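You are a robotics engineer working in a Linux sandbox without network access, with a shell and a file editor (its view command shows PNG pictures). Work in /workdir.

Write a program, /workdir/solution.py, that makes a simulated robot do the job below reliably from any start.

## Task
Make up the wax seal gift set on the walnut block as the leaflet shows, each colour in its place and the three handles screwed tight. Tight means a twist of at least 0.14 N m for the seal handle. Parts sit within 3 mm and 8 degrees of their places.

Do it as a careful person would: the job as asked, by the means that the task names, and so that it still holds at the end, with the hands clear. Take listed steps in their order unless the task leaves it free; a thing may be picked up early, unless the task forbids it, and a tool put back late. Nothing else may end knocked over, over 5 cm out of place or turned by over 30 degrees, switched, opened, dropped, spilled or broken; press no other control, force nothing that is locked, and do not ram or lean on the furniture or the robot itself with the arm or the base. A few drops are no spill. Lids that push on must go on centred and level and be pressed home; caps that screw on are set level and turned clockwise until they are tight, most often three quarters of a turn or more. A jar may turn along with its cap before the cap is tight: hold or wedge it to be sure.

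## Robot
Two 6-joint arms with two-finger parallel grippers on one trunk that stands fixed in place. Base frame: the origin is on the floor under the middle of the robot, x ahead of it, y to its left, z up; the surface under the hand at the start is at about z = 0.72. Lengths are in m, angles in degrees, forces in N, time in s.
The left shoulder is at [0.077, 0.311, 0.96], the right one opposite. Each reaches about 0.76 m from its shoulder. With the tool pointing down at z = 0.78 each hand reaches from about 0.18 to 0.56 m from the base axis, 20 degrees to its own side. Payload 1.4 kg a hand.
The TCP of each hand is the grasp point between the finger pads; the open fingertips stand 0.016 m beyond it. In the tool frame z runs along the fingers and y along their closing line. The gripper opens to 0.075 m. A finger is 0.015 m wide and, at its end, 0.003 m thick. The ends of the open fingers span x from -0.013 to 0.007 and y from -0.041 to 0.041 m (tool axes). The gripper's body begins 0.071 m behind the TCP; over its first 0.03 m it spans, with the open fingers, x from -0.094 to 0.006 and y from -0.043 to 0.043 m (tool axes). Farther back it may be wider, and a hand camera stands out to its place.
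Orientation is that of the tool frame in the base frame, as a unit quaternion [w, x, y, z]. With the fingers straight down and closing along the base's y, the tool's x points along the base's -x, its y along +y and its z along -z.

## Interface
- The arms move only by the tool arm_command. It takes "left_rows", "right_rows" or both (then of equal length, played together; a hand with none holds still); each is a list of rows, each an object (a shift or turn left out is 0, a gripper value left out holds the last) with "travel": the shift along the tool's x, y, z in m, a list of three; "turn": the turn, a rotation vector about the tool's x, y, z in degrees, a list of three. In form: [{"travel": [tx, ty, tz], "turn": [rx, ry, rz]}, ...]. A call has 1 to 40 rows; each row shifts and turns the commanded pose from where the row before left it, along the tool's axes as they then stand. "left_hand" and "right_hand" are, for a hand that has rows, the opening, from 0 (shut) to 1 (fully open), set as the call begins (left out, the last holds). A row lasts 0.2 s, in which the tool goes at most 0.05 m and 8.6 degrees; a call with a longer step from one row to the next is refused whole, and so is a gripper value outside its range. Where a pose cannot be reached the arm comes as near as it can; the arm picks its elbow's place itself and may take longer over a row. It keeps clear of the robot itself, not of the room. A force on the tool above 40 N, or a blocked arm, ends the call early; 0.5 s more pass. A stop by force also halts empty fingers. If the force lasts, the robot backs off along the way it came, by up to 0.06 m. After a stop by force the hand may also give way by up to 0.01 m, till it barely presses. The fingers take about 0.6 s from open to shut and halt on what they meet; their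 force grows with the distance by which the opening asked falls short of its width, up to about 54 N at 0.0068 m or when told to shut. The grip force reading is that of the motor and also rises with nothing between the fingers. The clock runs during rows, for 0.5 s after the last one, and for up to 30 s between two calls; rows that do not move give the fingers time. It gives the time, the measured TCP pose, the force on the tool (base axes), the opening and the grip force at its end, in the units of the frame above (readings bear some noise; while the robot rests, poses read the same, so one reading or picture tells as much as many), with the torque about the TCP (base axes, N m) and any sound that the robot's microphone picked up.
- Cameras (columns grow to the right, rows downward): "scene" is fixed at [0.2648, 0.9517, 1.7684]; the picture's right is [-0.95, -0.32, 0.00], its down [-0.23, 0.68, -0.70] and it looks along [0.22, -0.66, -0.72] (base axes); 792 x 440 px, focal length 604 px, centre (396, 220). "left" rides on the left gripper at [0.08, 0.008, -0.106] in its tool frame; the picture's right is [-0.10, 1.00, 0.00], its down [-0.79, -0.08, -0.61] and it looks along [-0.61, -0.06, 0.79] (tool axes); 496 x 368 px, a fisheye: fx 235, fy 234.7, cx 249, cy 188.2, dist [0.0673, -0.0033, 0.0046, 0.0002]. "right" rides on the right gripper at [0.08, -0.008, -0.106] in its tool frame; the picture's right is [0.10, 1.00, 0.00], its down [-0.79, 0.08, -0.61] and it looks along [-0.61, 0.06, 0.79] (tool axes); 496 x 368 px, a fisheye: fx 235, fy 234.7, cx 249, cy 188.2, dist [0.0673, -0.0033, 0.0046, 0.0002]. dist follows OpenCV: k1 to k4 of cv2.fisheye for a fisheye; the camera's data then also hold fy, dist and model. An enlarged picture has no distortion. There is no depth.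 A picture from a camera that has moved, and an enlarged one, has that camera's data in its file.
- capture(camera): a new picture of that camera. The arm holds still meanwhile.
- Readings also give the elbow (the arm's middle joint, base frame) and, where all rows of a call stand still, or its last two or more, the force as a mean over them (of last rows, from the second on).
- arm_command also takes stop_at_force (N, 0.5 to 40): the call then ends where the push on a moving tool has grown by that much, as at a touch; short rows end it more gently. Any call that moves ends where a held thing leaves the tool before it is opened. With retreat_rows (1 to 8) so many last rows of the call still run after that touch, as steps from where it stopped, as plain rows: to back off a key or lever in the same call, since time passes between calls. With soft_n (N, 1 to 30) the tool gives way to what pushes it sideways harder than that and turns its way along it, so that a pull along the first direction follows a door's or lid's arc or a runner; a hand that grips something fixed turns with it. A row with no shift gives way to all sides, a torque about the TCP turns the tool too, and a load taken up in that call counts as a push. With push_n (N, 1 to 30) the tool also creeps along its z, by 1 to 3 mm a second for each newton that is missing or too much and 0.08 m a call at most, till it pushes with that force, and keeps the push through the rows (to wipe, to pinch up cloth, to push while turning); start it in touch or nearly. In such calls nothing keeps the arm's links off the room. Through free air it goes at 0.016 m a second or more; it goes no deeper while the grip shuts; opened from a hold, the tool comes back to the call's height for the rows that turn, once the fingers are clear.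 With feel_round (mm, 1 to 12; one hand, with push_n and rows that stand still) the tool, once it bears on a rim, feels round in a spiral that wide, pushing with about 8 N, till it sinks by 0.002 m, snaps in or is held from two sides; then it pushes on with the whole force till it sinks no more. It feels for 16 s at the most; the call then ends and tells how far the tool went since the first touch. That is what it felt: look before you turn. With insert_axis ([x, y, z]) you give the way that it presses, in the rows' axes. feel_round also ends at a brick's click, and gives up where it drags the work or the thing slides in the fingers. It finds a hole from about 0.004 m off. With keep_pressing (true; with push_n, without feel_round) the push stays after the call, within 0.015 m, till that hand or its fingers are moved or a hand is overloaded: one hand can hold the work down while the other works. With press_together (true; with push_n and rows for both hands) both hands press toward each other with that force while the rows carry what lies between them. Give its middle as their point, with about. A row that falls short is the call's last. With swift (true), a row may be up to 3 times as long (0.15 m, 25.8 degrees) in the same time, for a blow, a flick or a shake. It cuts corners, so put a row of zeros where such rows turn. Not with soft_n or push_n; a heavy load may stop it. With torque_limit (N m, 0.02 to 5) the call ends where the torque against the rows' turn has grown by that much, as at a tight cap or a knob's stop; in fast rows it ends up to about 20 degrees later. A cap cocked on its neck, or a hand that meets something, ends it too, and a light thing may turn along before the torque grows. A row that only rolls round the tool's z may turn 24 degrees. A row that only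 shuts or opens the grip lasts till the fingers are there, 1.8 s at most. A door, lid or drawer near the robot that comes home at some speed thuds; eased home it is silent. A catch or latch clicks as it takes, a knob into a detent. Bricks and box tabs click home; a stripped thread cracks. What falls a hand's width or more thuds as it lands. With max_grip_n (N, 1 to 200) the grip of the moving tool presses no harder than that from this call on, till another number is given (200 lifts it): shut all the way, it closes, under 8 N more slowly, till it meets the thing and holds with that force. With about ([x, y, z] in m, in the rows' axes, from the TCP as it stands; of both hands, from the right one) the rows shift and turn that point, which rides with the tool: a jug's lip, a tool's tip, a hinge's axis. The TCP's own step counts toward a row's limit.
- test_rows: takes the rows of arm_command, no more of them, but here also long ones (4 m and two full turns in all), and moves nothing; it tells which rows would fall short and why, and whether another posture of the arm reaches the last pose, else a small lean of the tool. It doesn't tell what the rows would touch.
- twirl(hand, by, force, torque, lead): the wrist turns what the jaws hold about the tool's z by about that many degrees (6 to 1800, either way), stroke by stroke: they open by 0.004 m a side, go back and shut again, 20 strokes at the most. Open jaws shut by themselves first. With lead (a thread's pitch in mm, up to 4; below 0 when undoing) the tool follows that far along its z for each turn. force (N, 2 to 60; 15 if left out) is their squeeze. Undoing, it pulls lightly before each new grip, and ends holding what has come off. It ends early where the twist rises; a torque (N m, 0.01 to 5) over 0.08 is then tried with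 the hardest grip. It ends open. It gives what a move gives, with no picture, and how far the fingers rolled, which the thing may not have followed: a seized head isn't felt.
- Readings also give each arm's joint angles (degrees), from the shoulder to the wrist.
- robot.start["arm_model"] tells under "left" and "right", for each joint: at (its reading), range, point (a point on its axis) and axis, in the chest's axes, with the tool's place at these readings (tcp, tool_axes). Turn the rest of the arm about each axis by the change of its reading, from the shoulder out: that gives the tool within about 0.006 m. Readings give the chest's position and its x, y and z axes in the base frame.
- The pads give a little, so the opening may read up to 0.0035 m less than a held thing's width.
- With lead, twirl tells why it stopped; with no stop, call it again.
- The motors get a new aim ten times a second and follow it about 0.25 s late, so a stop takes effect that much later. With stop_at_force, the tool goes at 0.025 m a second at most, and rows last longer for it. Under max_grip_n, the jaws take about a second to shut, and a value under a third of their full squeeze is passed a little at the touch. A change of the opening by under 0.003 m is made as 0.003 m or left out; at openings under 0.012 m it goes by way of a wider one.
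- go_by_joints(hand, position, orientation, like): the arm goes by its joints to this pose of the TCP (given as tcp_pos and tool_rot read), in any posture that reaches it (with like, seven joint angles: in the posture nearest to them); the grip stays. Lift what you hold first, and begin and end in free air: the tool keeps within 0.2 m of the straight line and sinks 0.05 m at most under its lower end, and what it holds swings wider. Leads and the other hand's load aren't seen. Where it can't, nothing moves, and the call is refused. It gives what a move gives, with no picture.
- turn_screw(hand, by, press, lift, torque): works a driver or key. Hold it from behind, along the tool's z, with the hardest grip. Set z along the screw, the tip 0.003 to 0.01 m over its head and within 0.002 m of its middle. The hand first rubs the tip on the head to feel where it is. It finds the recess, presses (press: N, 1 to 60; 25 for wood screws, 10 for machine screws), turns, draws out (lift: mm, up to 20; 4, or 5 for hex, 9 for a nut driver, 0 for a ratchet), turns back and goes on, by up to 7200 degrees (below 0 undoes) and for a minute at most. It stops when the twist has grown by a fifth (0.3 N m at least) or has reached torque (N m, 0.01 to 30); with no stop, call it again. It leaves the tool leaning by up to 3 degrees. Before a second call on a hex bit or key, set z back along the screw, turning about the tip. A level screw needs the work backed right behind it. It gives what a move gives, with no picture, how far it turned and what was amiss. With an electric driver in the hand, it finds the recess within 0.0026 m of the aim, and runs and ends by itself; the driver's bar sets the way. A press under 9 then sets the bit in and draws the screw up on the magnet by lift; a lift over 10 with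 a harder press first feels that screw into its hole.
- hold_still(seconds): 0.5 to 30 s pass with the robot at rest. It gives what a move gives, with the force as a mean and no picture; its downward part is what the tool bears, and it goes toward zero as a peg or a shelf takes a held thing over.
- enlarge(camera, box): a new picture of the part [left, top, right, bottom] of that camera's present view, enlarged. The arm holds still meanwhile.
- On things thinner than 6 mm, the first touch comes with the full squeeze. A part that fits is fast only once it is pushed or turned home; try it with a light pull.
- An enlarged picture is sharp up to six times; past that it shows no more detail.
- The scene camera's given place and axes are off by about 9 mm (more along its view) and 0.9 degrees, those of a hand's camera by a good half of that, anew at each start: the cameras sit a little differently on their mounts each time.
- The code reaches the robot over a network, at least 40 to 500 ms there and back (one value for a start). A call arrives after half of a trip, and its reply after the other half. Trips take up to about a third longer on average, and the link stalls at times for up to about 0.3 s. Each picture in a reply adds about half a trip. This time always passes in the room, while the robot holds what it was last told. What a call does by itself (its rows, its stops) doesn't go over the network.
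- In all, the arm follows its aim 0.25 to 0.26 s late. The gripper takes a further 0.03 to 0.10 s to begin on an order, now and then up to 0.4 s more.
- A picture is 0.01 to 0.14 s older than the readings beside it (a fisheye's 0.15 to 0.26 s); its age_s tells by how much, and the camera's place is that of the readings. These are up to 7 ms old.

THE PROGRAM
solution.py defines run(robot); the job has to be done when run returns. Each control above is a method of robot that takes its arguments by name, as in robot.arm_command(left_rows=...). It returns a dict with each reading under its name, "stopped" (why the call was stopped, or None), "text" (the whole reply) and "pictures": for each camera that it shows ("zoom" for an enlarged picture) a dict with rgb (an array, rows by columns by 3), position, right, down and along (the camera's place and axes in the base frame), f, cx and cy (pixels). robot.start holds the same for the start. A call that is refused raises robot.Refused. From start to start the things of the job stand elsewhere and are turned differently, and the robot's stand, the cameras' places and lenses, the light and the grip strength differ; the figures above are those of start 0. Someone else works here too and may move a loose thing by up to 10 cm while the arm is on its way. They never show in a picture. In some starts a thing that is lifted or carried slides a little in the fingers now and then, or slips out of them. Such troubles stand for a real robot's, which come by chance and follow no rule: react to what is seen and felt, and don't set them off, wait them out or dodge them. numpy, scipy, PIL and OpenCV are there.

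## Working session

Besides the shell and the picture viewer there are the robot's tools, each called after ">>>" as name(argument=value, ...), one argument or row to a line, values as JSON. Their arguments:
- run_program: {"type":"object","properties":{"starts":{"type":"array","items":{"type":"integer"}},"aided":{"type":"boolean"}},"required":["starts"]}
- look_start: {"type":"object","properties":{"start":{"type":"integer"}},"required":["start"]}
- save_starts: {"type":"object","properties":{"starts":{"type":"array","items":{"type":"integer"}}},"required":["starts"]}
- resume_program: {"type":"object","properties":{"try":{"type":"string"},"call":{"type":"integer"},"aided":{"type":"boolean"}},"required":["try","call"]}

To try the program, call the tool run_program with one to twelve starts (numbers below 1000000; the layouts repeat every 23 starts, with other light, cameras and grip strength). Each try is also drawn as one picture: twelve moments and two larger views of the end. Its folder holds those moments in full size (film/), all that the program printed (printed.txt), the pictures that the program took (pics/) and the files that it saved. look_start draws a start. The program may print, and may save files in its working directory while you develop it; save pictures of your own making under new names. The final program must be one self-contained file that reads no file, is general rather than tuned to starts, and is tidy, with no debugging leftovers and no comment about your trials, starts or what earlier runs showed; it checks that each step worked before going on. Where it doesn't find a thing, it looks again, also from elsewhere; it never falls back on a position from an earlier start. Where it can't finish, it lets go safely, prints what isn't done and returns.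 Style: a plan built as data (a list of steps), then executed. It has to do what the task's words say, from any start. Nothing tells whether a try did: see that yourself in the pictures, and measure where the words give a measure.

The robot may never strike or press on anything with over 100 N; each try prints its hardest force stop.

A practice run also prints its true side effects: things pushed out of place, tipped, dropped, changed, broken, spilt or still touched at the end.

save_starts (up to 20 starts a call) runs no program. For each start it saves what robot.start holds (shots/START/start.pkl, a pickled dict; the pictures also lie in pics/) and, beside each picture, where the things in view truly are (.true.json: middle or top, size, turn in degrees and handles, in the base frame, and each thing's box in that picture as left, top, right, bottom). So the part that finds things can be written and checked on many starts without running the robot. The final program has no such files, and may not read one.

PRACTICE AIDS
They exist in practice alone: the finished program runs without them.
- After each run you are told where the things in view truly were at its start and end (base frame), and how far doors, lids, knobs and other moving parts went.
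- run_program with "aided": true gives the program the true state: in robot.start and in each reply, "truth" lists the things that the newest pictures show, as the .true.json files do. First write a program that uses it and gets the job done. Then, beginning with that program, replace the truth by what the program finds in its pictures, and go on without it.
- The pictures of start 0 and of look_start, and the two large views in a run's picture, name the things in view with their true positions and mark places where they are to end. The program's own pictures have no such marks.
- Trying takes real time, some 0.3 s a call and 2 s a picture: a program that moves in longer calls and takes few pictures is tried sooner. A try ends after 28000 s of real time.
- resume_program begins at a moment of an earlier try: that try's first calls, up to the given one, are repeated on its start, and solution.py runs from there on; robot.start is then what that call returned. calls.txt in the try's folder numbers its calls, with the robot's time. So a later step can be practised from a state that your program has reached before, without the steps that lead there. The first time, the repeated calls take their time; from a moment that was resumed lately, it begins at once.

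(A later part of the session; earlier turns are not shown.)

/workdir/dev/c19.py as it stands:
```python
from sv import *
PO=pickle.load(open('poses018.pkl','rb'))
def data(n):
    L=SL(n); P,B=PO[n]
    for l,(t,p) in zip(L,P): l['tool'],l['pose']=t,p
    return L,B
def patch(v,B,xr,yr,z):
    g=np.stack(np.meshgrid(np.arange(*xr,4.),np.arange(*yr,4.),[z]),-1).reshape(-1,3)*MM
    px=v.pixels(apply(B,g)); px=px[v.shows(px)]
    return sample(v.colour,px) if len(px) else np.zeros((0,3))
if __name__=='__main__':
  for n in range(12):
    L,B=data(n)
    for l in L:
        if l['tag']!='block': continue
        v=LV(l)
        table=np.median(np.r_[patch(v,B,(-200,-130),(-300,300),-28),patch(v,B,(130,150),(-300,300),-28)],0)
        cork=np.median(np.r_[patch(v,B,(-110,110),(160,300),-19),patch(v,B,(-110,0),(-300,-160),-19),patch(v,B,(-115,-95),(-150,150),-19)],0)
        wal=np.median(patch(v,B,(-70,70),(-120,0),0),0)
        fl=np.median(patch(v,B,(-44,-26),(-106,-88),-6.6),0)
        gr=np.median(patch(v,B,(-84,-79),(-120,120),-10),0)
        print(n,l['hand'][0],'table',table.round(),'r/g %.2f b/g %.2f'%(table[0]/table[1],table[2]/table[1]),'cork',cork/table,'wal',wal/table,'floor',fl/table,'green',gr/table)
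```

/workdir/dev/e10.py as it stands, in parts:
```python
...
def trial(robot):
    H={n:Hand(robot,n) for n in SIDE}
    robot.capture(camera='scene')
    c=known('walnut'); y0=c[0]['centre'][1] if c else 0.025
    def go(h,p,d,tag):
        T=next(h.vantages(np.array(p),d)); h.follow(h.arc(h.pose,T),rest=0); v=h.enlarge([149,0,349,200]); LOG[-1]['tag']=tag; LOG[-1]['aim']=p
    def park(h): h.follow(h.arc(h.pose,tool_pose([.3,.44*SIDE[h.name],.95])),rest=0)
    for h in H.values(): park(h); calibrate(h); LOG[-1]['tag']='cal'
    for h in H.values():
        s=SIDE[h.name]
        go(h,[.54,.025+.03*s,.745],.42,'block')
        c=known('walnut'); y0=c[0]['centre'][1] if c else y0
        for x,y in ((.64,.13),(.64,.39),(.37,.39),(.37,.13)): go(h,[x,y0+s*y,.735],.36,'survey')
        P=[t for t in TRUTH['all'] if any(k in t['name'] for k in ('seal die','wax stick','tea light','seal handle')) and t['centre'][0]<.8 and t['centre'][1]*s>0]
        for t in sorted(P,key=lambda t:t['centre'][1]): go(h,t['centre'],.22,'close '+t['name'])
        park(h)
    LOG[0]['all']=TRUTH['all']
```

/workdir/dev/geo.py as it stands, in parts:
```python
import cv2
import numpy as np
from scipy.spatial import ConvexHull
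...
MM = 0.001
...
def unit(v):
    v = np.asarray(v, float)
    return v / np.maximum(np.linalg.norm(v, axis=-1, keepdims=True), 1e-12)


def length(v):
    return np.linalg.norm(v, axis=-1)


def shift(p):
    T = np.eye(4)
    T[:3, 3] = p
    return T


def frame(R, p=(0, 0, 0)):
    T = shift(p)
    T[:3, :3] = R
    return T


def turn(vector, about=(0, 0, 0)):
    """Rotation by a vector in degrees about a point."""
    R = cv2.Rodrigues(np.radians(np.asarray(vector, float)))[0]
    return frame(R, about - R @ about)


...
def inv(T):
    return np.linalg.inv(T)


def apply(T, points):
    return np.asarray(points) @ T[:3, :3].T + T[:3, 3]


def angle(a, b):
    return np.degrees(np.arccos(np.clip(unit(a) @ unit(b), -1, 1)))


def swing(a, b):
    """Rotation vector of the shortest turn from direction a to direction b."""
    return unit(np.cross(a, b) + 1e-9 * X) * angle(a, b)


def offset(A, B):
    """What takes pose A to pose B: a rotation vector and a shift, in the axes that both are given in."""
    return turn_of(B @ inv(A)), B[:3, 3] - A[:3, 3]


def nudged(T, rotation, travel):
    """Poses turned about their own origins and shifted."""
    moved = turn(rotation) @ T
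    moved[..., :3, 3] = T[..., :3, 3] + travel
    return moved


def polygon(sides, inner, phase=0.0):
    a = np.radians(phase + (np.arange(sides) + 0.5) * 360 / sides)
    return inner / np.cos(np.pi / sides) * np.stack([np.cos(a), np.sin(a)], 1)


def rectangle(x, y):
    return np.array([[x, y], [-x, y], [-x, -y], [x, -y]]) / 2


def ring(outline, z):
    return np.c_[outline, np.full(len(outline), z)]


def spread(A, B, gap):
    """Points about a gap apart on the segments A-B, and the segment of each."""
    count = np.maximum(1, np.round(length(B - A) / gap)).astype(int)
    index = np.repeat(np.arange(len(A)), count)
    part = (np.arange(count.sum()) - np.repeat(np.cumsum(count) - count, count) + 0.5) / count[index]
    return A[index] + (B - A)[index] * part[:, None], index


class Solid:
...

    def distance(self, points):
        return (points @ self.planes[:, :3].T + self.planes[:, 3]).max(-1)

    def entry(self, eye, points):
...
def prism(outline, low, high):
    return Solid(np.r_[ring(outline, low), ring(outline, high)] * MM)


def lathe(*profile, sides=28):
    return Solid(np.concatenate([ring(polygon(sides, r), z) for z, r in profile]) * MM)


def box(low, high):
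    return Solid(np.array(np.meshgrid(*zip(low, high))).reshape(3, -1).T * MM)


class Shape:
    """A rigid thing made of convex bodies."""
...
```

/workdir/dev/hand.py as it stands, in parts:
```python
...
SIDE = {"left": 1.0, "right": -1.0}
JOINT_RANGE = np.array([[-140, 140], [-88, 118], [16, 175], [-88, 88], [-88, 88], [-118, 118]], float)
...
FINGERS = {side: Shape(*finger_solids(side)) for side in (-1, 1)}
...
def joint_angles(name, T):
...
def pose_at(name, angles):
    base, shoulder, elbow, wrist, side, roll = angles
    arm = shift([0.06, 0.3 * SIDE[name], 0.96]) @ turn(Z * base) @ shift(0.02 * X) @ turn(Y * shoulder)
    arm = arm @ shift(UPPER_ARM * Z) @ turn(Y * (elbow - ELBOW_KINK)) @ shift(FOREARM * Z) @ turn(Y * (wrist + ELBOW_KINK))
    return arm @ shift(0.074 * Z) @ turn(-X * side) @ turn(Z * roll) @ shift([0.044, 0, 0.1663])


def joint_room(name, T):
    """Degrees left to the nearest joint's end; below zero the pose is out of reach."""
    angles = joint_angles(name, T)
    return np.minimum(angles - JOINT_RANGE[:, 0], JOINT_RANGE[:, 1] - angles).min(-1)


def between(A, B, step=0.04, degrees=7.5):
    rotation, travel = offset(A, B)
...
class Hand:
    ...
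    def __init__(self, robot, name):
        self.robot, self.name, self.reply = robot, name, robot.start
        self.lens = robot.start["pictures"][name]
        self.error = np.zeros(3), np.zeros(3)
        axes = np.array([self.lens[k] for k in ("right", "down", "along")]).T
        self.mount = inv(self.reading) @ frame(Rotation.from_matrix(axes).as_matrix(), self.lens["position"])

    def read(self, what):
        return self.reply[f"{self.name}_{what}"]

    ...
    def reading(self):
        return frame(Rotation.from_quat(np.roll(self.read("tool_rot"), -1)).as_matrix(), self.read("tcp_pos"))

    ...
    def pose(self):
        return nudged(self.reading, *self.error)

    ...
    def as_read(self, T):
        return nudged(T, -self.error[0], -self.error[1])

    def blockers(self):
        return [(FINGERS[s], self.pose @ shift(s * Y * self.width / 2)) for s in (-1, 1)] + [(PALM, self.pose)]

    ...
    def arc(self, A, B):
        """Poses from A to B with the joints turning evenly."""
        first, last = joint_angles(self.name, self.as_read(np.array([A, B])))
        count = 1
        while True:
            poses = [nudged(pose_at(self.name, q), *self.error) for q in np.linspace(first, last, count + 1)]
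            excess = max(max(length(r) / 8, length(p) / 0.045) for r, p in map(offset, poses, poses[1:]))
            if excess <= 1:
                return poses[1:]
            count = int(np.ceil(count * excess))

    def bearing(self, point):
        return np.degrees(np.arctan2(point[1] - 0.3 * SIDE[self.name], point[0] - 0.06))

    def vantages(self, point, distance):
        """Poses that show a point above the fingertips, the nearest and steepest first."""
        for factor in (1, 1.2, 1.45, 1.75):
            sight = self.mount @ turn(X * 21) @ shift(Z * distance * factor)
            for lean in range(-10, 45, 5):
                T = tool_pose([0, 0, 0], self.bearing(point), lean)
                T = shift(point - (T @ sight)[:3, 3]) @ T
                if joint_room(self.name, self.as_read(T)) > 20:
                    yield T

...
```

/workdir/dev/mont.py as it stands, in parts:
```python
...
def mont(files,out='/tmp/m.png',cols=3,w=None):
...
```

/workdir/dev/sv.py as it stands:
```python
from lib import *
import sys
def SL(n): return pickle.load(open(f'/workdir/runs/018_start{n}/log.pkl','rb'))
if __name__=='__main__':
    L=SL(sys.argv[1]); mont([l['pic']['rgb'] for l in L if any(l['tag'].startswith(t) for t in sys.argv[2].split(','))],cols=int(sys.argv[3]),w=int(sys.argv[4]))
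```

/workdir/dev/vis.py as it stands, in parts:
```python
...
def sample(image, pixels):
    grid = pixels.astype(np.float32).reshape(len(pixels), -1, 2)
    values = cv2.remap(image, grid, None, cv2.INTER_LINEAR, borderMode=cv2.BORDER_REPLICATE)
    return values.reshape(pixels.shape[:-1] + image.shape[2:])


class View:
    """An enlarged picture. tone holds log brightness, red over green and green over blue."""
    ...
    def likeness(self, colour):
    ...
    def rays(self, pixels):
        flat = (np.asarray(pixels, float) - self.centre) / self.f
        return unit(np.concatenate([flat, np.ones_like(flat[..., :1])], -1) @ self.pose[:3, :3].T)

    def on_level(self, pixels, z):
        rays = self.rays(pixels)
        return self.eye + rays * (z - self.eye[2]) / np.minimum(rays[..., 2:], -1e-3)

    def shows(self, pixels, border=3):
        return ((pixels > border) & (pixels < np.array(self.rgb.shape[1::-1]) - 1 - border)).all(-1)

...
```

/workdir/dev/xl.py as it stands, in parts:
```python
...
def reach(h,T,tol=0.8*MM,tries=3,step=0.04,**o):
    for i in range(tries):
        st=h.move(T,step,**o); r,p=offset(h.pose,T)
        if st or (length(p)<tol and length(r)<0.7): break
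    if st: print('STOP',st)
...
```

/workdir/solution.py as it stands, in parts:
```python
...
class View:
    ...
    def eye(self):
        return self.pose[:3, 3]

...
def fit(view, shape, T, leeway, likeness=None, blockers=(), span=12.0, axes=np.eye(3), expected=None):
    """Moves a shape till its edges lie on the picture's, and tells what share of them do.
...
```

View /tmp/m.png

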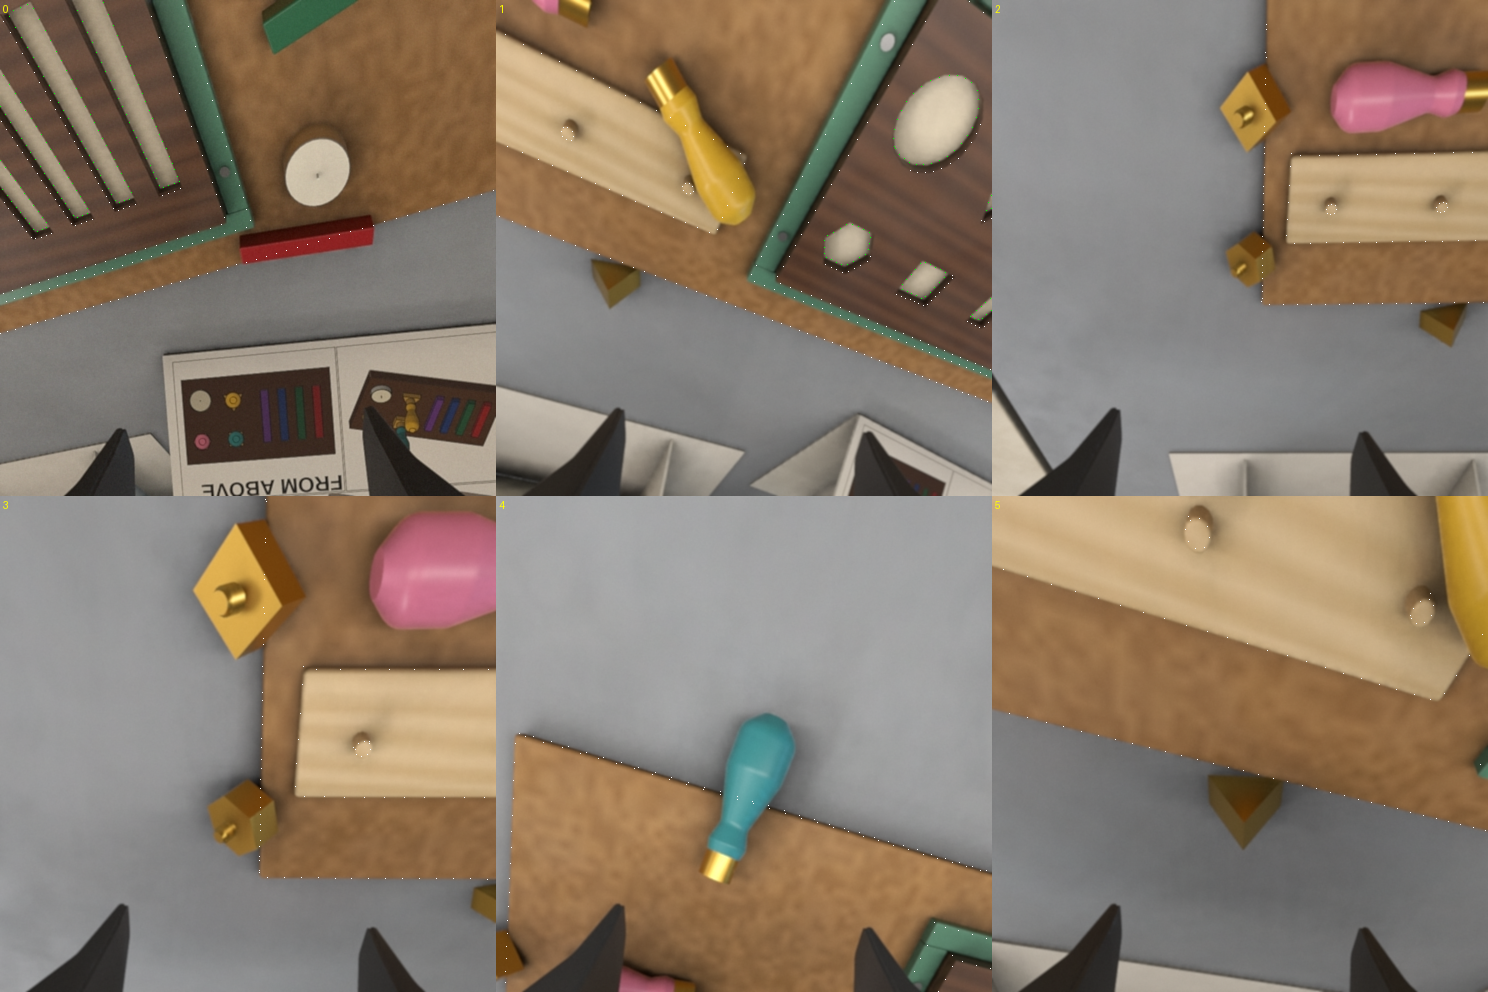

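```bash
cd /workdir/dev; python - <<'E'
s=open('geo.py').read()
s=s.replace('''import cv2
import numpy as np''','''from collections import namedtuple
from functools import cached_property
from itertools import product

import cv2
import numpy as np''')
s=s.replace('''    def distance(self, points):
        return np.min([s.distance(points) for s in self.solids], 0)
''','''    @cached_property
    def surface(self):
        """Points a few millimetres apart all over the thing."""
        points = [self.corners]
        for solid in self.solids:
            steps = [np.linspace(a, b, int((b - a) / (3.5 * MM)) + 2) for a, b in zip(solid.corners.min(0), solid.corners.max(0))]
            grid = np.array(list(product(*steps)))
            depth = grid @ solid.planes[:, :3].T + solid.planes[:, 3]
            onto = grid - solid.planes[depth.argmax(1), :3] * depth.max(1, keepdims=True)
            points.append(onto[(abs(depth.max(1)) < 2 * MM) & (solid.distance(onto) < 0.2 * MM)])
        return np.concatenate(points)

    def distance(self, points):
        return np.min([s.distance(points) for s in self.solids], 0)
''')
open('geo.py','w').write(s)

s=open('hand.py').read()
s=s.replace('''def joint_room(name, T):
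    """Degrees left to the nearest joint's end; below zero the pose is out of reach."""
    angles = joint_angles(name, T)
    return np.minimum(angles - JOINT_RANGE[:, 0], JOINT_RANGE[:, 1] - angles).min(-1)


''','')
s=s.replace('''        self.error = np.zeros(3), np.zeros(3)
''','''        self.base, self.error = np.eye(4), (np.zeros(3), np.zeros(3))
''')
s=s.replace('''        return frame(Rotation.from_quat(np.roll(self.read("tool_rot"), -1)).as_matrix(), self.read("tcp_pos"))''','''        return self.base @ frame(Rotation.from_quat(np.roll(self.read("tool_rot"), -1)).as_matrix(), self.read("tcp_pos"))''')
s=s.replace('''    def blockers(self):''','''    def angles(self, T):
        return joint_angles(self.name, inv(self.base) @ self.as_read(T))

    def room(self, T):
        """Degrees left to the nearest joint's end; below zero the pose is out of reach."""
        angles = self.angles(T)
        return np.minimum(angles - JOINT_RANGE[:, 0], JOINT_RANGE[:, 1] - angles).min(-1)

    def blockers(self):''')
s=s.replace("joint_angles(self.name, self.as_read(np.array([A, B])))","self.angles(np.array([A, B]))")
s=s.replace("nudged(pose_at(self.name, q), *self.error)","nudged(self.base @ pose_at(self.name, q), *self.error)")
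s=s.replace('''        return np.degrees(np.arctan2(point[1] - 0.3 * SIDE[self.name], point[0] - 0.06))''','''        x, y, _ = point - apply(self.base, [0.06, 0.3 * SIDE[self.name], 0])
        return np.degrees(np.arctan2(y, x))''')
s=s.replace("joint_room(self.name, self.as_read(T)) > 20","self.room(T) > 20")
open('hand.py','w').write(s)
E
cat > things.py <<'E'


# ---------------------------------------------------------------- the kit
# Sizes are in mm. Places are given in the block's frame: from the middle of its top, x from the lettering to
# the far edge, z up.

TABLE, POCKET_DEPTH = -28 * MM, 6.8 * MM
POCKETS = {
    "slot 1": ((0, 105), lambda e: rectangle(91.7 + 2 * e, 14.2 + 2 * e)),
    "slot 2": ((0, 75), lambda e: rectangle(91.7 + 2 * e, 14.2 + 2 * e)),
    "slot 3": ((0, 45), lambda e: rectangle(91.7 + 2 * e, 14.2 + 2 * e)),
    "slot 4": ((0, 15), lambda e: rectangle(91.7 + 2 * e, 14.2 + 2 * e)),
    "round pocket": ((-36, -98), lambda e: polygon(16, 19.8 + e)),
    "triangular pocket": ((-32, -40), lambda e: polygon(3, 10.5 + e, 180)),
    "hexagonal pocket": ((36, -100), lambda e: polygon(6, 14 + e)),
    "square pocket": ((36, -40), lambda e: polygon(4, 12.5 + e)),
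}
BOARD, PEG_STRIP = box((-120, -370, -28), (120, 370, -19)), box((20, -355, -19), (70, -175, -13))
FRAME, BLOCK = box((-88, -143, -19), (88, 143, -10)), box((-75, -130, -10), (75, 130, 0))
PEGS = [prism(polygon(8, 3) + (45, y), -13, -4) for y in (-200, -265, -330)]


class Fixture(Shape):
    """The block in its frame on the board. Of the pockets, the rims show and a part of the pale floors."""

    def __init__(self):
        super().__init__(BOARD, PEG_STRIP, FRAME, BLOCK, *PEGS)
        self.rings = [[ring(outline(e) + middle, z) * MM for e, z in ((0, -6.6), (0, -1), (0.75, 0))]
                      for middle, outline in POCKETS.values()]

    def edges(self, eye, gap):
        def sides(loop):
            return unit(np.roll(loop, -1, 0) - loop)

        def depth_inside(points, loop):
            seen = eye + (points - eye) * (loop[0, 2] - eye[2]) / (points[:, 2:] - eye[2])
            return ((seen[:, None] - loop) * np.cross(Z, sides(loop))).sum(-1).min(1)

        points, along, _ = super().edges(eye, 3 * gap)
        found = [(points, along, np.zeros(len(points), bool))]
        for loops in self.rings:
            for loop in loops:
                points, i = spread(loop, np.roll(loop, -1, 0), gap)
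                inside = [depth_inside(points, other) for other in loops if other is not loop]
                pale = np.min(inside, 0) > 0
                keep = pale | ((loop is loops[2]) & (inside[0] < -3 * MM))
                found.append((points[keep], -sides(loop)[i][keep], pale[keep]))
        return [np.concatenate(x) for x in zip(*found)]


class Relief:
    """The heights of what is on the table, on a grid of millimetres."""
    HALF = np.array([420, 640])

    def __init__(self, things=(), heights=None):
        self.heights = np.full(2 * self.HALF, TABLE, np.float32) if heights is None else heights.copy()
        for shape, T in things:
            for solid in shape.solids:
                corners = self.cells(apply(T, solid.corners))
                i, j = np.mgrid[tuple(slice(c.min(), c.max() + 1) for c in corners)]
                planes = solid.planes @ inv(T)
                side = (np.dstack([i, j]) - self.HALF) * MM @ planes[:, :2].T + planes[:, 3]
                level = -side / np.where(abs(planes[:, 2]) < 1e-6, 1e-6, planes[:, 2])
                top, bottom = level[..., planes[:, 2] > -1e-6].min(-1), level[..., planes[:, 2] <= -1e-6].max(-1)
                self.heights[i, j] = np.maximum(self.heights[i, j], np.where(top > bottom, top, TABLE))

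    def cells(self, points):
        return tuple(np.clip(np.rint(points[..., k] / MM).astype(int) + n, 0, 2 * n - 1) for k, n in enumerate(self.HALF))

    def widened(self, mm):
        disc = cv2.getStructuringElement(cv2.MORPH_ELLIPSE, (2 * abs(mm) + 1,) * 2)
        return Relief(heights=(cv2.dilate if mm > 0 else cv2.erode)(self.heights, disc))

    def gap(self, points):
        return points[..., 2] - self.heights[self.cells(points)]

    def landing(self, points, direction, ahead):
        """The first of the distances ahead at which points that go in a direction touch down."""
        down = self.gap(points + ahead[:, None, None] * direction).min(1) <= 0
        return ahead[down.argmax() if down.any() else -1]


FIXTURE, HERE = Fixture(), np.eye(4)
GROUND = Relief([(FIXTURE, HERE)])
FOOTING = GROUND.widened(-2)


def tilted(tilt, bearings):
    return [(turn(Z * bearing) @ turn(Y * tilt))[:3, 2] for bearing in bearings]


class Stick:
    shape = skin = Shape(prism(rectangle(90, 13), 0, 15))
    rests, leanings, yaw_step = [Z, Y], [unit(Z + Y), unit(Z - Y)], 6


class TeaLight:
    shape, skin = Shape(lathe((0, 18.9), (16, 18.9))), Shape(lathe((15.5, 18.9), (16, 18.9)))
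    rests, leanings, yaw_step = [Z], tilted(22, [0]), 45


class Die:
    yaw_step = 12

    def __init__(self, sides, inner, phase=0):
        stud = lathe((16, 3.95), (23.5, 3.95), (25, 2.95), sides=20)
        self.shape = self.skin = Shape(prism(polygon(sides, inner, phase), 0, 16), stud)
        bearings = np.linspace(0, 360 / sides, 12 // sides, endpoint=False)
        self.rests = [Z] + tilted(90, [phase + 180])
        self.leanings = tilted(21, bearings) + tilted(42, bearings) + tilted(150, bearings[::2])


class Handle:
    shape = Shape(lathe((0, 7.9), (12, 7.9)), lathe((12, 7.9), (16.5, 9.4), (26, 6.9)),
                  lathe((26, 6.9), (50, 13.45), (66, 13.45), (70, 11.3), (75, 5.9)))
    skin = Shape(*shape.solids[1:])
    rests, leanings, yaw_step = tilted(83, [0]) + [Z], tilted(100, [0]), 10


Part = namedtuple("Part", "name colour form")
PARTS = {part.name: part for part in [
    Part("pink handle", "pink", Handle), Part("teal handle", "teal", Handle), Part("yellow handle", "gold", Handle),
    Part("red stick", "red", Stick), Part("green stick", "green", Stick),
    Part("blue stick", "blue", Stick), Part("purple stick", "purple", Stick),
    Part("tea light", "white", TeaLight),
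    Part("triangular die", "gold", Die(3, 10, 180)), Part("square die", "gold", Die(4, 12)),
    Part("hexagonal die", "gold", Die(6, 13.5)),
]}
E
cat > see.py <<'E'


# ---------------------------------------------------------------- finding things

Sighting = namedtuple("Sighting", "part pose score")


def middle_of(part, T):
    return apply(T, part.form.shape.middle)


def attitude(form, up, yaw, middle=(0, 0, 0)):
    """The pose of a part with its middle at a place and one of its directions pointing up."""
    return shift(middle) @ turn(Z * yaw) @ turn(swing(up, Z)) @ shift(-form.shape.middle)


def silhouette(view, things, size=None, corner=0, scale=1):
    mask = np.zeros(size or view.rgb.shape[:2], np.uint8)
    for shape, T in things:
        for solid in shape.solids:
            pixels = np.clip((view.pixels(apply(T, solid.corners)) - corner) * scale, -2e4, 2e4)
            cv2.fillConvexPoly(mask, cv2.convexHull(np.int32(np.rint(8 * pixels))), 1, shift=3)
    return mask.astype(np.float32)


def grown(mask, pixels):
    disc = cv2.getStructuringElement(cv2.MORPH_ELLIPSE, (2 * int(abs(pixels) + 0.5) + 1,) * 2)
    return (cv2.dilate if pixels > 0 else cv2.erode)(mask, disc)


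def search_block(view):
    """The pose at which pale pockets in a green frame best match the picture."""
    step, half = 3, np.array([30, 48])
    pockets, border = np.zeros((2, *(2 * half[::-1] + 1)), np.float32)
    for middle, outline in POCKETS.values():
        cv2.fillPoly(pockets, [np.int32(8 * ((outline(0) + middle) / step + half))], 1, shift=3)
    cv2.polylines(border, [np.int32(rectangle(162, 272) / step + half)], True, 1, 4)
    pockets = cv2.GaussianBlur(pockets, (0, 0), 1.5)[6:-6, 6:-6].copy()
    grid = np.dstack([*np.meshgrid(*[np.arange(-120, 121) * step * MM] * 2), np.zeros((241, 241))])
    bright, green = cv2.GaussianBlur(view.tone[..., 0], (0, 0), 3), view.likeness("frame")
    found = []
    for yaw in range(0, 360, 6):
        T = shift(view.on_level(view.centre, 0)) @ turn(Z * yaw)
        pixels = view.pixels(apply(T, grid))
        score = (cv2.matchTemplate(sample(bright, pixels), pockets, cv2.TM_CCOEFF_NORMED)[6:-6, 6:-6]
                 + cv2.matchTemplate(sample(green, pixels) * view.shows(pixels), border / border.sum(), cv2.TM_CCORR))
        _, best, _, (i, j) = cv2.minMaxLoc(score)
        found.append((best, T @ shift(grid[j + half[1], i + half[0]])))
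    return max(found, key=lambda f: f[0])[1]


def guesses(view, form, spot, evidence):
    """For each way a part may lie, the pose near a spot at which it covers the evidence best."""
    cell, inner, outer = form.shape.radius / 16, 22, 36
    scale, centre = length(spot - view.eye) / view.f / cell, view.pixels(spot)
    pixels = centre + np.dstack(np.meshgrid(*[np.arange(-outer, outer + 1)] * 2)) / scale
    patch = sample(evidence, pixels) * view.shows(pixels, 0)
    sight, found = unit(spot - view.eye), []
    for up in form.rests + form.leanings:
        tries = []
        for yaw in range(0, 360, form.yaw_step):
            T = attitude(form, up, yaw, spot)
            mask = silhouette(view, [(form.skin, T)], (2 * inner + 1,) * 2, centre - inner / scale, scale)
            _, cover, _, place = cv2.minMaxLoc(cv2.matchTemplate(patch, mask, cv2.TM_CCORR))
            tries.append((cover, T, place))
        cover, T, place = max(tries, key=lambda t: t[0])
        ray = view.rays(centre + (np.array(place) + inner - outer) / scale)
        found.append((cover, shift(view.eye + ray * ((spot - view.eye) @ sight) / (ray @ sight) - spot) @ T))
    return [T for _, T in sorted(found, key=lambda f: -f[0])]


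def landed(view, part, T):
    """A pose moved along the line of sight till the part touches the ground."""
    sight = unit(middle_of(part, T) - view.eye)
    return shift(sight * FOOTING.landing(apply(T, part.form.shape.surface), sight, np.arange(-40, 40, 0.5) * MM)) @ T


def judge(view, part, T, like, clear, blockers):
    """Fits a part to the picture and rates how well its edges and its colour agree with it."""
    form = part.form
    span = max(4.0, 2.5 * MM * view.f / length(middle_of(part, T) - view.eye))
    outline = None if part.colour == "white" else np.maximum(like, view.likeness("gold"))
    T, edges = fit(view, form.shape, landed(view, part, T), [8, 8, 8, 2.5, 2.5, 2.5], outline, blockers, span)
    mask = silhouette(view, [(form.skin, T)])
    beside = grown(mask, 1.5 * span) * (1 - grown(silhouette(view, [(form.shape, T)]), 1))
    covered = (mask * like).sum()
    colour = covered / (covered + (mask * (1 - like) * clear).sum() + (beside * like).sum() + 1)
    whole = min(1, 1.3 * covered / (mask.sum() + 1)) * view.shows(view.pixels(apply(T, form.shape.corners))).mean()
    resting = min(abs(angle(T[2, :3], Z) - angle(up, Z)) for up in form.rests) < 10
    return Sighting(part, landed(view, part, T), edges * colour * np.sqrt(whole) * (1 if resting else 0.92))


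def detect(view, parts, blockers):
    """The parts that show in a picture."""
    found, blockers = [], list(blockers)
    taken = grown(silhouette(view, blockers), 2)
    raised = (Shape(BOARD, FRAME, BLOCK), HERE)
    for colour in dict.fromkeys(part.colour for part in parts):
        like = view.likeness(colour) * (1 - taken)
        left = grown(grown(np.uint8(like > 0.6), -3), 3)
        while left.any():
            _, labels, stats, centres = cv2.connectedComponentsWithStats(left)
            blob = 1 + stats[1:, cv2.CC_STAT_AREA].argmax()
            ray = view.rays(centres[blob])
            distance = GROUND.landing((view.eye - 8 * MM * Z)[None], ray, np.arange(0.04, 1, MM))
            spot, area = view.eye + distance * ray, stats[blob, cv2.CC_STAT_AREA] * (distance / view.f / MM) ** 2
            best = None
            if 70 < area < 4000 and -0.34 < spot[0] < 0.3 and abs(spot[1]) < 0.56:
                clear = 1 - taken
                sightings = [judge(view, part, T, like, clear, blockers + [raised])
                             for part in parts if part.colour == colour and area > 0.12 * (part.form.shape.radius / MM) ** 2
                             for T in guesses(view, part.form, spot, like - (1 - like) * clear)[:4]]
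                best = max(sightings, key=lambda s: s.score, default=None)
            if best and best.score > 0.2:
                found.append(best)
                blockers.append((best.part.form.shape, best.pose))
                mask = grown(silhouette(view, blockers[-1:]), MM * view.f / distance)
                taken, like = np.maximum(taken, mask), like * (1 - mask)
                left = grown(grown(left * np.uint8(1 - mask), -3), 3)
            else:
                left[labels == blob] = 0
    return found
E
cat > c22.py <<'E'
from c19 import *
import time
def blk(l): return [(FINGERS[s],l['tool']@shift(s*Y*l['width']/2)) for s in (-1,1)]
D={}
for n in range(12):
    L=SL(n); B=PO[n][1]; E={}
    for l in L:
        if l['tag']=='cal': continue
        tool=inv(B)@l['tool']
        def loc(tool,starts,lee,span,T0=HERE):
            v=View(l['pic'],tool@l['mount'])
            R=[fit(v,FIXTURE,turn(d,tool[:3,3])@T0,lee,v.likeness('pale'),[(FINGERS[s],tool@shift(s*Y*l['width']/2)) for s in (-1,1)],span,expected=T0,pivot=apply(inv(T0),tool[:3,3])) for d in starts]
            T,q=max(R,key=lambda b:b[1]); return inv(T)@tool,q,R[0][1]
        if l['tag']=='block':
            t=time.time(); T=search_block(View(l['pic'],tool@l['mount'])); t=time.time()-t
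            new,q,q0=loc(tool,[np.zeros(3)]+[s*2*a for a in (X,Y,Z) for s in (-1,1)],[3,3,3,10,10,10],14,T); E[l['hand']]=offset(tool,new); print(n,l['hand'],'%.1fs q %.2f %.2f'%(t,q,q0),E[l['hand']][0],E[l['hand']][1]*1000)
        else:
            g=nudged(tool,*E[l['hand']]); new,q,q0=loc(g,[np.zeros(3)]+[s*2*a for a in (X,Y,Z) for s in (-1,1)],[1.5,1.5,1.5,4,4,4],16)
            r,p=offset(g,new)
            if q<.4 or length(r)>3 or length(p)>.012 or q-q0>.08: print('    ',L.index(l) if 0 else l['tag'],'q %.2f %.2f'%(q,q0),r,p*1000)
            if q<.3: new=g
        l['tool']=new; l['pose']=new@l['mount']
    D[n]=([(l['tool'],l['pose']) for l in L],B)
pickle.dump(D,open('poses018b.pkl','wb'))
E
time python c22.py
```

```text
0 left 0.5s q 0.57 0.57 [-1.14  4.58  1.05] [-1.87  7.21 -5.42]
     survey q 0.59 0.24 [-3.36 -0.92  0.48] [ 1.32 -7.37  0.73]
     survey q 0.31 0.31 [-1.46 -2.36  1.49] [ 3.94 -0.39  3.16]
     close tea light q 0.37 0.37 [-1.67  2.36  1.4 ] [ 8.42 -0.69  1.99]
     close sealing wax stick q 0.58 0.58 [-1.47 -0.38  1.5 ] [  0.91 -12.28   1.63]
0 right 0.3s q 0.22 0.17 [   3.08    0.28 -138.42] [ 97.1  813.85  -0.39]
     survey q 0.20 0.19 [ 0.91 -0.34  0.21] [ 0.71  0.91 -0.64]
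     survey q 0.07 0.05 [-0.25 -1.7  -0.65] [ 0.43  2.45 -0.74]
     survey q 0.07 0.07 [ 0.37 -0.47  0.9 ] [ 0.79  0.16 -0.29]
     survey q 0.27 0.20 [0.02 0.2  0.77] [ 0.49 -0.01  0.  ]
     close seal handle q 0.06 0.06 [-0.04  0.27 -0.3 ] [-0.91  0.34  0.61]
     close seal handle q 0.00 0.00 [-0. -0.  0.] [0. 0. 0.]
     close square seal die q 0.00 0.00 [ 0.08 -0.13  0.4 ] [ 0.67 -0.13 -0.27]
     close seal handle q 0.00 0.00 [0. 0. 0.] [0. 0. 0.]
     close hexagonal seal die q 0.00 0.00 [ 0. -0.  0.] [0. 0. 0.]
     close triangular seal die q 0.00 0.00 [-0.  0. -0.] [0. 0. 0.]
1 left 0.3s q 0.57 0.57 [-0.35 -1.85 -1.92] [-2.65 -3.92  2.36]
1 right 0.3s q 0.64 0.64 [-2.32 -0.62  1.68] [-0.76 -0.33 -1.3 ]
     close seal handle q 0.35 0.34 [0.41 0.65 0.43] [2.25 2.09 3.11]
2 left 0.3s q 0.59 0.59 [ 1.33 -5.81 -3.48] [-0.18 -7.87  7.48]
     survey q 0.30 0.29 [2.05 1.74 0.9 ] [-2.39  4.48 -1.23]
     survey q 0.23 0.23 [2.28 3.38 1.02] [-5.65  4.42 -1.99]
     close sealing wax stick q 0.44 0.25 [ 1.97  0.85 -0.42] [-3.68  4.15  0.04]
     close tea light q 0.56 0.43 [ 2.81  2.36 -0.92] [ 2.87  2.22 -4.26]
     close sealing wax stick q 0.35 0.26 [ 0.01 -2.51 -0.01] [ 7.09 -0.    5.2 ]
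     close sealing wax stick q 0.14 0.14 [ 1.76  0.99 -0.32] [-2.1   4.49 -1.35]
2 right 0.3s q 0.63 0.62 [-3.38  1.63 -0.98] [ 0.83 -8.32 -1.49]
     close square seal die q 0.53 0.53 [1.32 0.8  0.34] [-4.01 11.49  1.87]
     close seal handle q 0.54 0.26 [1.77 1.23 0.02] [-2.75  9.54 -2.09]
     close triangular seal die q 0.38 0.37 [ 0.35 -0.51  1.03] [1.27 2.34 4.03]
3 left 0.3s q 0.32 0.32 [-2.4  -2.62  0.12] [-4.33 54.92  6.06]
     survey q 0.22 0.21 [-0.31 -0.75 -1.08] [ 0.95 -2.6   0.83]
     survey q 0.35 0.35 [ 0.03 -0.   -1.32] [ 2.36 -0.7   0.77]
     survey q 0.33 0.22 [ 1.69 -0.63  1.02] [ 2.57  1.16 -0.19]
     close seal handle q 0.37 0.37 [2.17 0.43 1.58] [-6.62  4.05  9.61]
     close sealing wax stick q 0.36 0.35 [0.92 1.51 0.55] [ 5.47 -0.69 -4.93]
     close sealing wax stick q 0.37 0.37 [ 0.29 -1.45  0.95] [4.21 0.81 0.23]
     close sealing wax stick q 0.35 0.35 [ 0.37  0.13 -1.09] [-0.29 -1.76 -0.44]
     close sealing wax stick q 0.18 0.18 [-1.4  -0.15 -0.82] [ 3.07 -2.97  1.58]
3 right 0.3s q 0.61 0.61 [-1.62  2.2  -0.39] [-1.22 -4.91 -1.76]
     close triangular seal die q 0.55 0.41 [-0.06  1.16 -0.13] [ 5.15 -0.01  2.22]
4 left 0.5s q 0.58 0.58 [-1.97 -0.44  0.74] [-2.31 -2.78  0.5 ]
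4 right 0.5s q 0.44 0.44 [  0.46  -0.43 177.73] [219.18 150.87   1.95]
     survey q 0.07 0.03 [ 0.83 -5.23 -1.1 ] [-0.03  2.33 -4.21]
     survey q 0.05 0.05 [-2.56 -0.97 -1.35] [-0.62  6.39  1.45]
     survey q 0.04 0.04 [ 0.39 -1.41 -0.87] [ 1.56  0.95 -0.94]
     survey q 0.07 0.07 [ 0.89  0.78 -1.44] [ 6.88  1.28 -0.97]
     close square seal die q 0.14 0.12 [-0.44 -1.35 -0.98] [ 2.07 -0.   -2.43]
     close seal handle q 0.21 0.07 [-0.35  4.29  0.13] [-6.35 -1.29  6.86]
     close hexagonal seal die q 0.16 0.15 [-0.49 -1.7  -0.61] [ 4.91 -0.01 -3.44]
     close seal handle q 0.16 0.14 [-1.04  0.74  0.2 ] [ 0.56 -1.76  0.29]
     close triangular seal die q 0.39 0.38 [-0.07 -1.87  0.28] [-5.04 -4.63 -2.32]
     close seal handle q 0.01 0.01 [-0.24  0.07  0.81] [ 0.25 -2.15 -1.36]
5 left 0.5s q 0.56 0.56 [-1.1   0.09  2.17] [-2.52  0.   -0.98]
     close sealing wax stick q 0.37 0.37 [1.11 0.77 0.35] [ 0.92 -1.21  2.77]
     close tea light q 0.32 0.31 [ 0.24 -0.46  0.48] [ 2.92  0.01 -0.25]
5 right 0.5s q 0.44 0.44 [   1.23    3.53 -177.36] [219.45 153.07  -1.93]
     survey q 0.06 0.06 [ 0.05  2.53 -0.6 ] [-3.47 -0.29  1.35]
     survey q 0.05 0.04 [-0.38  2.85 -1.13] [-2.86 -0.38  4.96]
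     survey q 0.03 0.03 [-3.29 -1.27 -2.17] [ 1.93 -1.8  -2.35]
     survey q 0.07 0.07 [ 0.45 -2.   -0.41] [ 4.73 -0.99 -1.79]
     close seal handle q 0.16 0.16 [-0.48 -1.76 -1.43] [ 3.08  0.71 -3.02]
     close hexagonal seal die q 0.00 0.00 [-0. -0. -0.] [ 0. -0. -0.]
     close triangular seal die q 0.19 0.18 [-1.38  0.17 -1.69] [-0.08  0.   -0.29]
     close seal handle q 0.09 0.09 [-0.52  0.25 -0.75] [-2.97 -1.19 -0.77]
     close seal handle q 0.03 0.03 [-1.19 -2.11 -0.71] [ 1.95 -0.01 -3.28]
     close square seal die q 0.29 0.29 [ 0.61 -2.62  0.35] [ 2.57  0.   -3.77]
6 left 0.5s q 0.60 0.59 [-2.81 -3.11  1.28] [-3.63 -5.79  4.11]
     survey q 0.53 0.53 [ 3.52 -1.04  0.74] [0.69 7.4  2.8 ]
     close sealing wax stick q 0.53 0.53 [ 2.43 -1.45  1.07] [ 4.07 -0.13 -6.57]
     close sealing wax stick q 0.39 0.38 [0.71 0.35 0.18] [3.6  3.25 1.53]
6 right 0.5s q 0.57 0.57 [-1.17  2.66 -0.08] [-1.91 -6.22 -6.96]
     survey q 0.38 0.38 [ 3.3  -0.83 -0.09] [0.84 5.5  0.35]
     survey q 0.39 0.39 [-0.48 -0.53 -0.9 ] [0.79 3.24 1.21]
     close square seal die q 0.47 0.47 [ 2.22 -1.16 -0.36] [3.33 8.39 7.99]
     close seal handle q 0.38 0.38 [ 1.66 -0.32  0.02] [0.15 5.   3.86]
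     close seal handle q 0.37 0.37 [ 0.56  0.84 -0.75] [ 4.44  0.39 -2.02]
7 left 0.4s q 0.58 0.58 [ 1.98 -0.49  2.43] [-1.92  0.39  1.38]
7 right 0.3s q 0.67 0.67 [-2.19 -1.91  2.13] [-0.84  0.61  1.45]
8 left 0.5s q 0.55 0.55 [ 4.45 -2.28 -5.52] [ 2.75  4.61 -0.01]
     close sealing wax stick q 0.52 0.52 [-1.75  2.19 -1.57] [ 1.2  -5.13 -0.48]
     close sealing wax stick q 0.38 0.38 [-1.57  0.37 -1.69] [-1.55 -6.71 -0.39]
8 right 0.5s q 0.62 0.62 [-3.52  2.34 -0.12] [ 0.89 -7.42 -5.3 ]
     survey q 0.58 0.34 [ 3.2  1.6 -0.1] [-3.2   9.8   0.06]
     survey q 0.28 0.27 [ 1.5   0.53 -0.72] [-4.71 -0.25  1.28]
     close square seal die q 0.59 0.59 [2.25 1.01 0.47] [-0.17 12.43  0.93]
9 left 0.5s q 0.54 0.54 [-0.37  0.32  0.03] [-2.35  1.73 -1.55]
     close triangular seal die q 0.37 0.37 [-1.18  1.48  0.42] [6.02 2.37 3.78]
     close sealing wax stick q 0.39 0.38 [-0.6   0.62  0.67] [ 4.1  -1.57  4.16]
9 right 0.3s q 0.62 0.62 [ 3.55 -4.89 -1.07] [-7.6  12.84  7.29]
     survey q 0.26 0.26 [-1.04 -1.4   0.76] [ 4.36  0.95 -0.24]
     survey q 0.26 0.26 [-2.88 -0.35  0.71] [ 4.51 -1.12  2.12]
     close square seal die q 0.06 0.06 [-0.31 -0.27  1.16] [ 3.6  -0.37  0.02]
     close seal handle q 0.49 0.39 [-2.73 -0.86 -0.66] [  4.12 -10.98  -5.38]
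     close seal handle q 0.07 0.07 [ 0.02 -0.07 -0.03] [0.38 0.   0.21]
10 left 0.5s q 0.63 0.63 [2.43 0.92 0.11] [-0.37  6.25 -3.33]
     survey q 0.34 0.34 [-0.89  1.39  0.85] [-1.76  0.49 -1.34]
     survey q 0.33 0.32 [-0.44  0.43  0.29] [-0.58 -0.21  0.65]
     close sealing wax stick q 0.33 0.32 [-0.24  0.91 -0.85] [ 6.17 -4.86  6.66]
     close sealing wax stick q 0.38 0.32 [ 0.76  2.07 -0.71] [6.83 2.55 1.61]
     close tea light q 0.24 0.24 [-0.59  0.37  1.14] [-0.72  0.37 -0.72]
10 right 0.3s q 0.09 0.09 [-1.63 -2.32 91.92] [262.07  72.82   8.22]
     survey q 0.09 0.09 [-0.8  -1.87  2.39] [-0.37 -1.64 -1.05]
     survey q 0.08 0.05 [-0.37 -0.42 -2.56] [1.12 1.   0.14]
     survey q 0.08 0.08 [ 0.44 -0.52 -2.06] [ 0.79  1.08 -0.74]
     survey q 0.10 0.10 [-0.84 -1.69 -1.01] [5.22 2.03 0.67]
     close seal handle q 0.00 0.00 [ 0.  0. -0.] [0. 0. 0.]
     close triangular seal die q 0.05 0.05 [0.2  0.26 0.33] [ 0.55 -0.    0.47]
     close hexagonal seal die q 0.05 0.04 [-0.31  0.5   0.34] [-2.72 -1.06 -0.04]
     close square seal die q 0.12 0.11 [-0.87 -0.17 -0.08] [ 2.   -3.44  0.06]
     close seal handle q 0.21 0.21 [ 0.64 -1.39 -1.66] [ 2.18  1.44 -0.37]
11 left 0.4s q 0.64 0.64 [ 0.24 -0.43  0.56] [-2.29 -0.18  0.82]
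11 right 0.4s q 0.61 0.61 [0.49 0.77 1.  ] [-4.68 -1.45 -0.1 ]
real	2m39.850s
user	2m39.612s
sys	0m0.240s
```

```bash
cd /workdir/dev; cat > /tmp/a.py <<'E'
import sys; sys.path.insert(0,'/workdir/dev')
from c19 import *
out=[]
for n,h in ((0,'right'),(3,'left'),(4,'right'),(5,'right'),(10,'right'),(9,'right')):
    for l in SL(n):
        if l['tag']=='block' and l['hand']==h: out.append(l['pic']['rgb'])
mont(out,cols=6,w=270)
E
python /tmp/a.py
```

```text
(no output)
```

View /tmp/m.png

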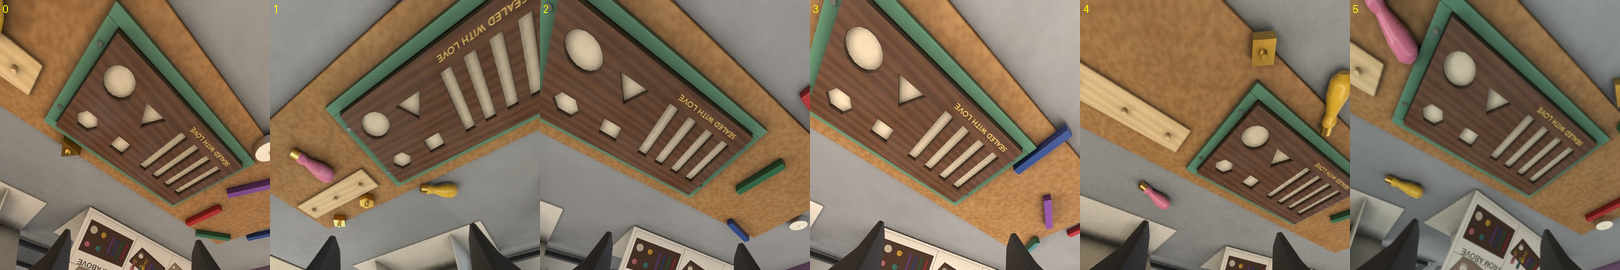

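```bash
cd /workdir/dev; python - <<'E'
s=open('see.py').read()
a=s.index('def search_block'); b=s.index('def guesses')
s=s[:a]+'''def search_block(view):
    """The poses at which pale pockets in a green frame match the picture best."""
    step, half, reach = 4, np.array([23, 37]), 85
    pockets, border = np.zeros((2, *(2 * half[::-1] + 1)), np.float32)
    for middle, outline in POCKETS.values():
        cv2.fillPoly(pockets, [np.int32(8 * ((outline(0) + middle) / step + half))], 1, shift=3)
    cv2.polylines(border, [np.int32(rectangle(162, 272) / step + half)], True, 1, 3)
    pockets = cv2.GaussianBlur(pockets, (0, 0), 1.2)[6:-6, 6:-6].copy()
    grid = np.dstack(np.meshgrid(*[np.arange(-reach, reach + 1) * step * MM] * 2, [0]))
    bright, green = cv2.GaussianBlur(view.tone[..., 0], (0, 0), 3), view.likeness("frame")
    middle, found = view.on_level(view.centre, 0), []
    for pitch, yaw in product((-6, -3, 0, 3, 6), range(0, 360, 5)):
        T = turn(view.pose[:3, 0] * pitch, view.eye) @ shift(middle) @ turn(Z * yaw)
        pixels = view.pixels(apply(T, grid))
        score = (cv2.matchTemplate(sample(bright, pixels), pockets, cv2.TM_CCOEFF_NORMED)[6:-6, 6:-6]
                 + 0.3 * cv2.matchTemplate(sample(green, pixels), border / border.sum(), cv2.TM_CCORR))
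        _, best, _, (i, j) = cv2.minMaxLoc(score)
        found.append((best, T @ shift(grid[j + half[1], i + half[0]])))
    return [T for _, T in sorted(found, key=lambda f: -f[0])[:8]]


'''+s[b:]
open('see.py','w').write(s)
E
cat > c23.py <<'E'
from c19 import *
import time
E={}
for n in range(12):
    L=SL(n); B=PO[n][1]; s=''
    for l in L:
        if l['tag']!='block': continue
        tool=inv(B)@l['tool']; v=View(l['pic'],tool@l['mount']); t=time.time(); C=search_block(v); t=time.time()-t
        R=[fit(v,FIXTURE,T0,[3,3,3,10,10,10],v.likeness('pale'),[(FINGERS[s],tool@shift(s*Y*l['width']/2)) for s in (-1,1)],14,pivot=apply(inv(T0),tool[:3,3])) for T0 in C]
        T,q=max(R,key=lambda b:b[1]); r,p=E[n,l['hand']]=offset(tool,inv(T)@tool)
        print(n,l['hand'][0],'%.1f'%t,(np.array([b[1] for b in R])*100).astype(int),r.round(1),(p*1000).round())
pickle.dump(E,open('err018.pkl','wb'))
E
time python c23.py
```

```text
0 l 1.1 [56 56 56 55 56 45  8 56] [-1.2  4.6  1. ] [-2.  7. -5.]
0 r 0.7 [64 14 15 25 13 21 13  7] [-0.  -3.4  3.8] [-2.  6.  5.]
1 l 0.7 [57 57 57 57 56 11 10  9] [-0.4 -1.9 -1.9] [-3. -4.  2.]
1 r 0.7 [63 63 63 63 63 63 50 63] [-2.3 -0.6  1.7] [-1. -0. -1.]
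2 l 0.8 [58 58  6  5  6  6  5  7] [ 1.3 -5.8 -3.5] [-0. -8.  7.]
2 r 0.7 [62  5  7  4  9 25  8 10] [-3.4  1.6 -1. ] [ 1. -8. -2.]
3 l 0.7 [30 15 14 12 20 30 12 16] [-2.9 -1.9  0. ] [-2. 58.  9.]
3 r 0.7 [60 60 60 40 60 12 11 60] [-1.6  2.3 -0.4] [-1. -5. -2.]
4 l 0.7 [57 57 57 44 57 44  8  7] [-2.  -0.5  0.7] [-3. -3.  0.]
4 r 0.7 [ 6  7 14  5  6  6 16 10] [   5.4    7.7 -132.5] [ 76. 683. -15.]
5 l 0.7 [56 56 48 56 56 56  6  8] [-1.1  0.   2.2] [-3. -0. -1.]
5 r 0.7 [ 7  6  6  7  7 11 10  6] [-8.2  4.1 50.4] [ 149. -401.   -6.]
6 l 0.7 [59 59 59 51 59  6  7  6] [-2.7 -3.2  1.4] [-4. -6.  4.]
6 r 0.7 [56  6 56  9  9  7 11 56] [-1.2  2.6 -0.1] [-2. -6. -7.]
7 l 0.7 [57  8  8  8  8 11 12  9] [ 2.  -0.5  2.4] [-2.  0.  1.]
7 r 0.7 [66 66 66 66 66 11 66 11] [-2.2 -2.   2.1] [-1.  0.  1.]
8 l 0.8 [54 55 54 54  7  7  8  5] [ 4.4 -2.3 -5.5] [ 3.  5. -0.]
8 r 0.8 [62 62 62 62 50 62 44 62] [-3.5  2.4 -0.1] [ 1. -7. -5.]
9 l 0.7 [54 54 54 54 54 54 39  8] [-0.4  0.3 -0. ] [-2.  2. -2.]
9 r 0.8 [61 61 61 61 61 36  5  7] [ 3.6 -4.9 -1.1] [-8. 13.  7.]
10 l 0.7 [63 62 62 62 52 63 32 11] [2.4 0.9 0.1] [-1.  6. -3.]
10 r 0.7 [59 40 10 14  8  9 12  7] [ 1.5 -1.7 -1.6] [-6.  5.  5.]
11 l 0.7 [63 63 63 63 26 17 32 10] [ 0.2 -0.5  0.5] [-3. -0.  1.]
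11 r 0.7 [60 60 60 60 45 41  7 60] [0.5 0.7 1. ] [-5. -1. -0.]
real	0m30.779s
user	0m30.776s
sys	0m0.176s
```

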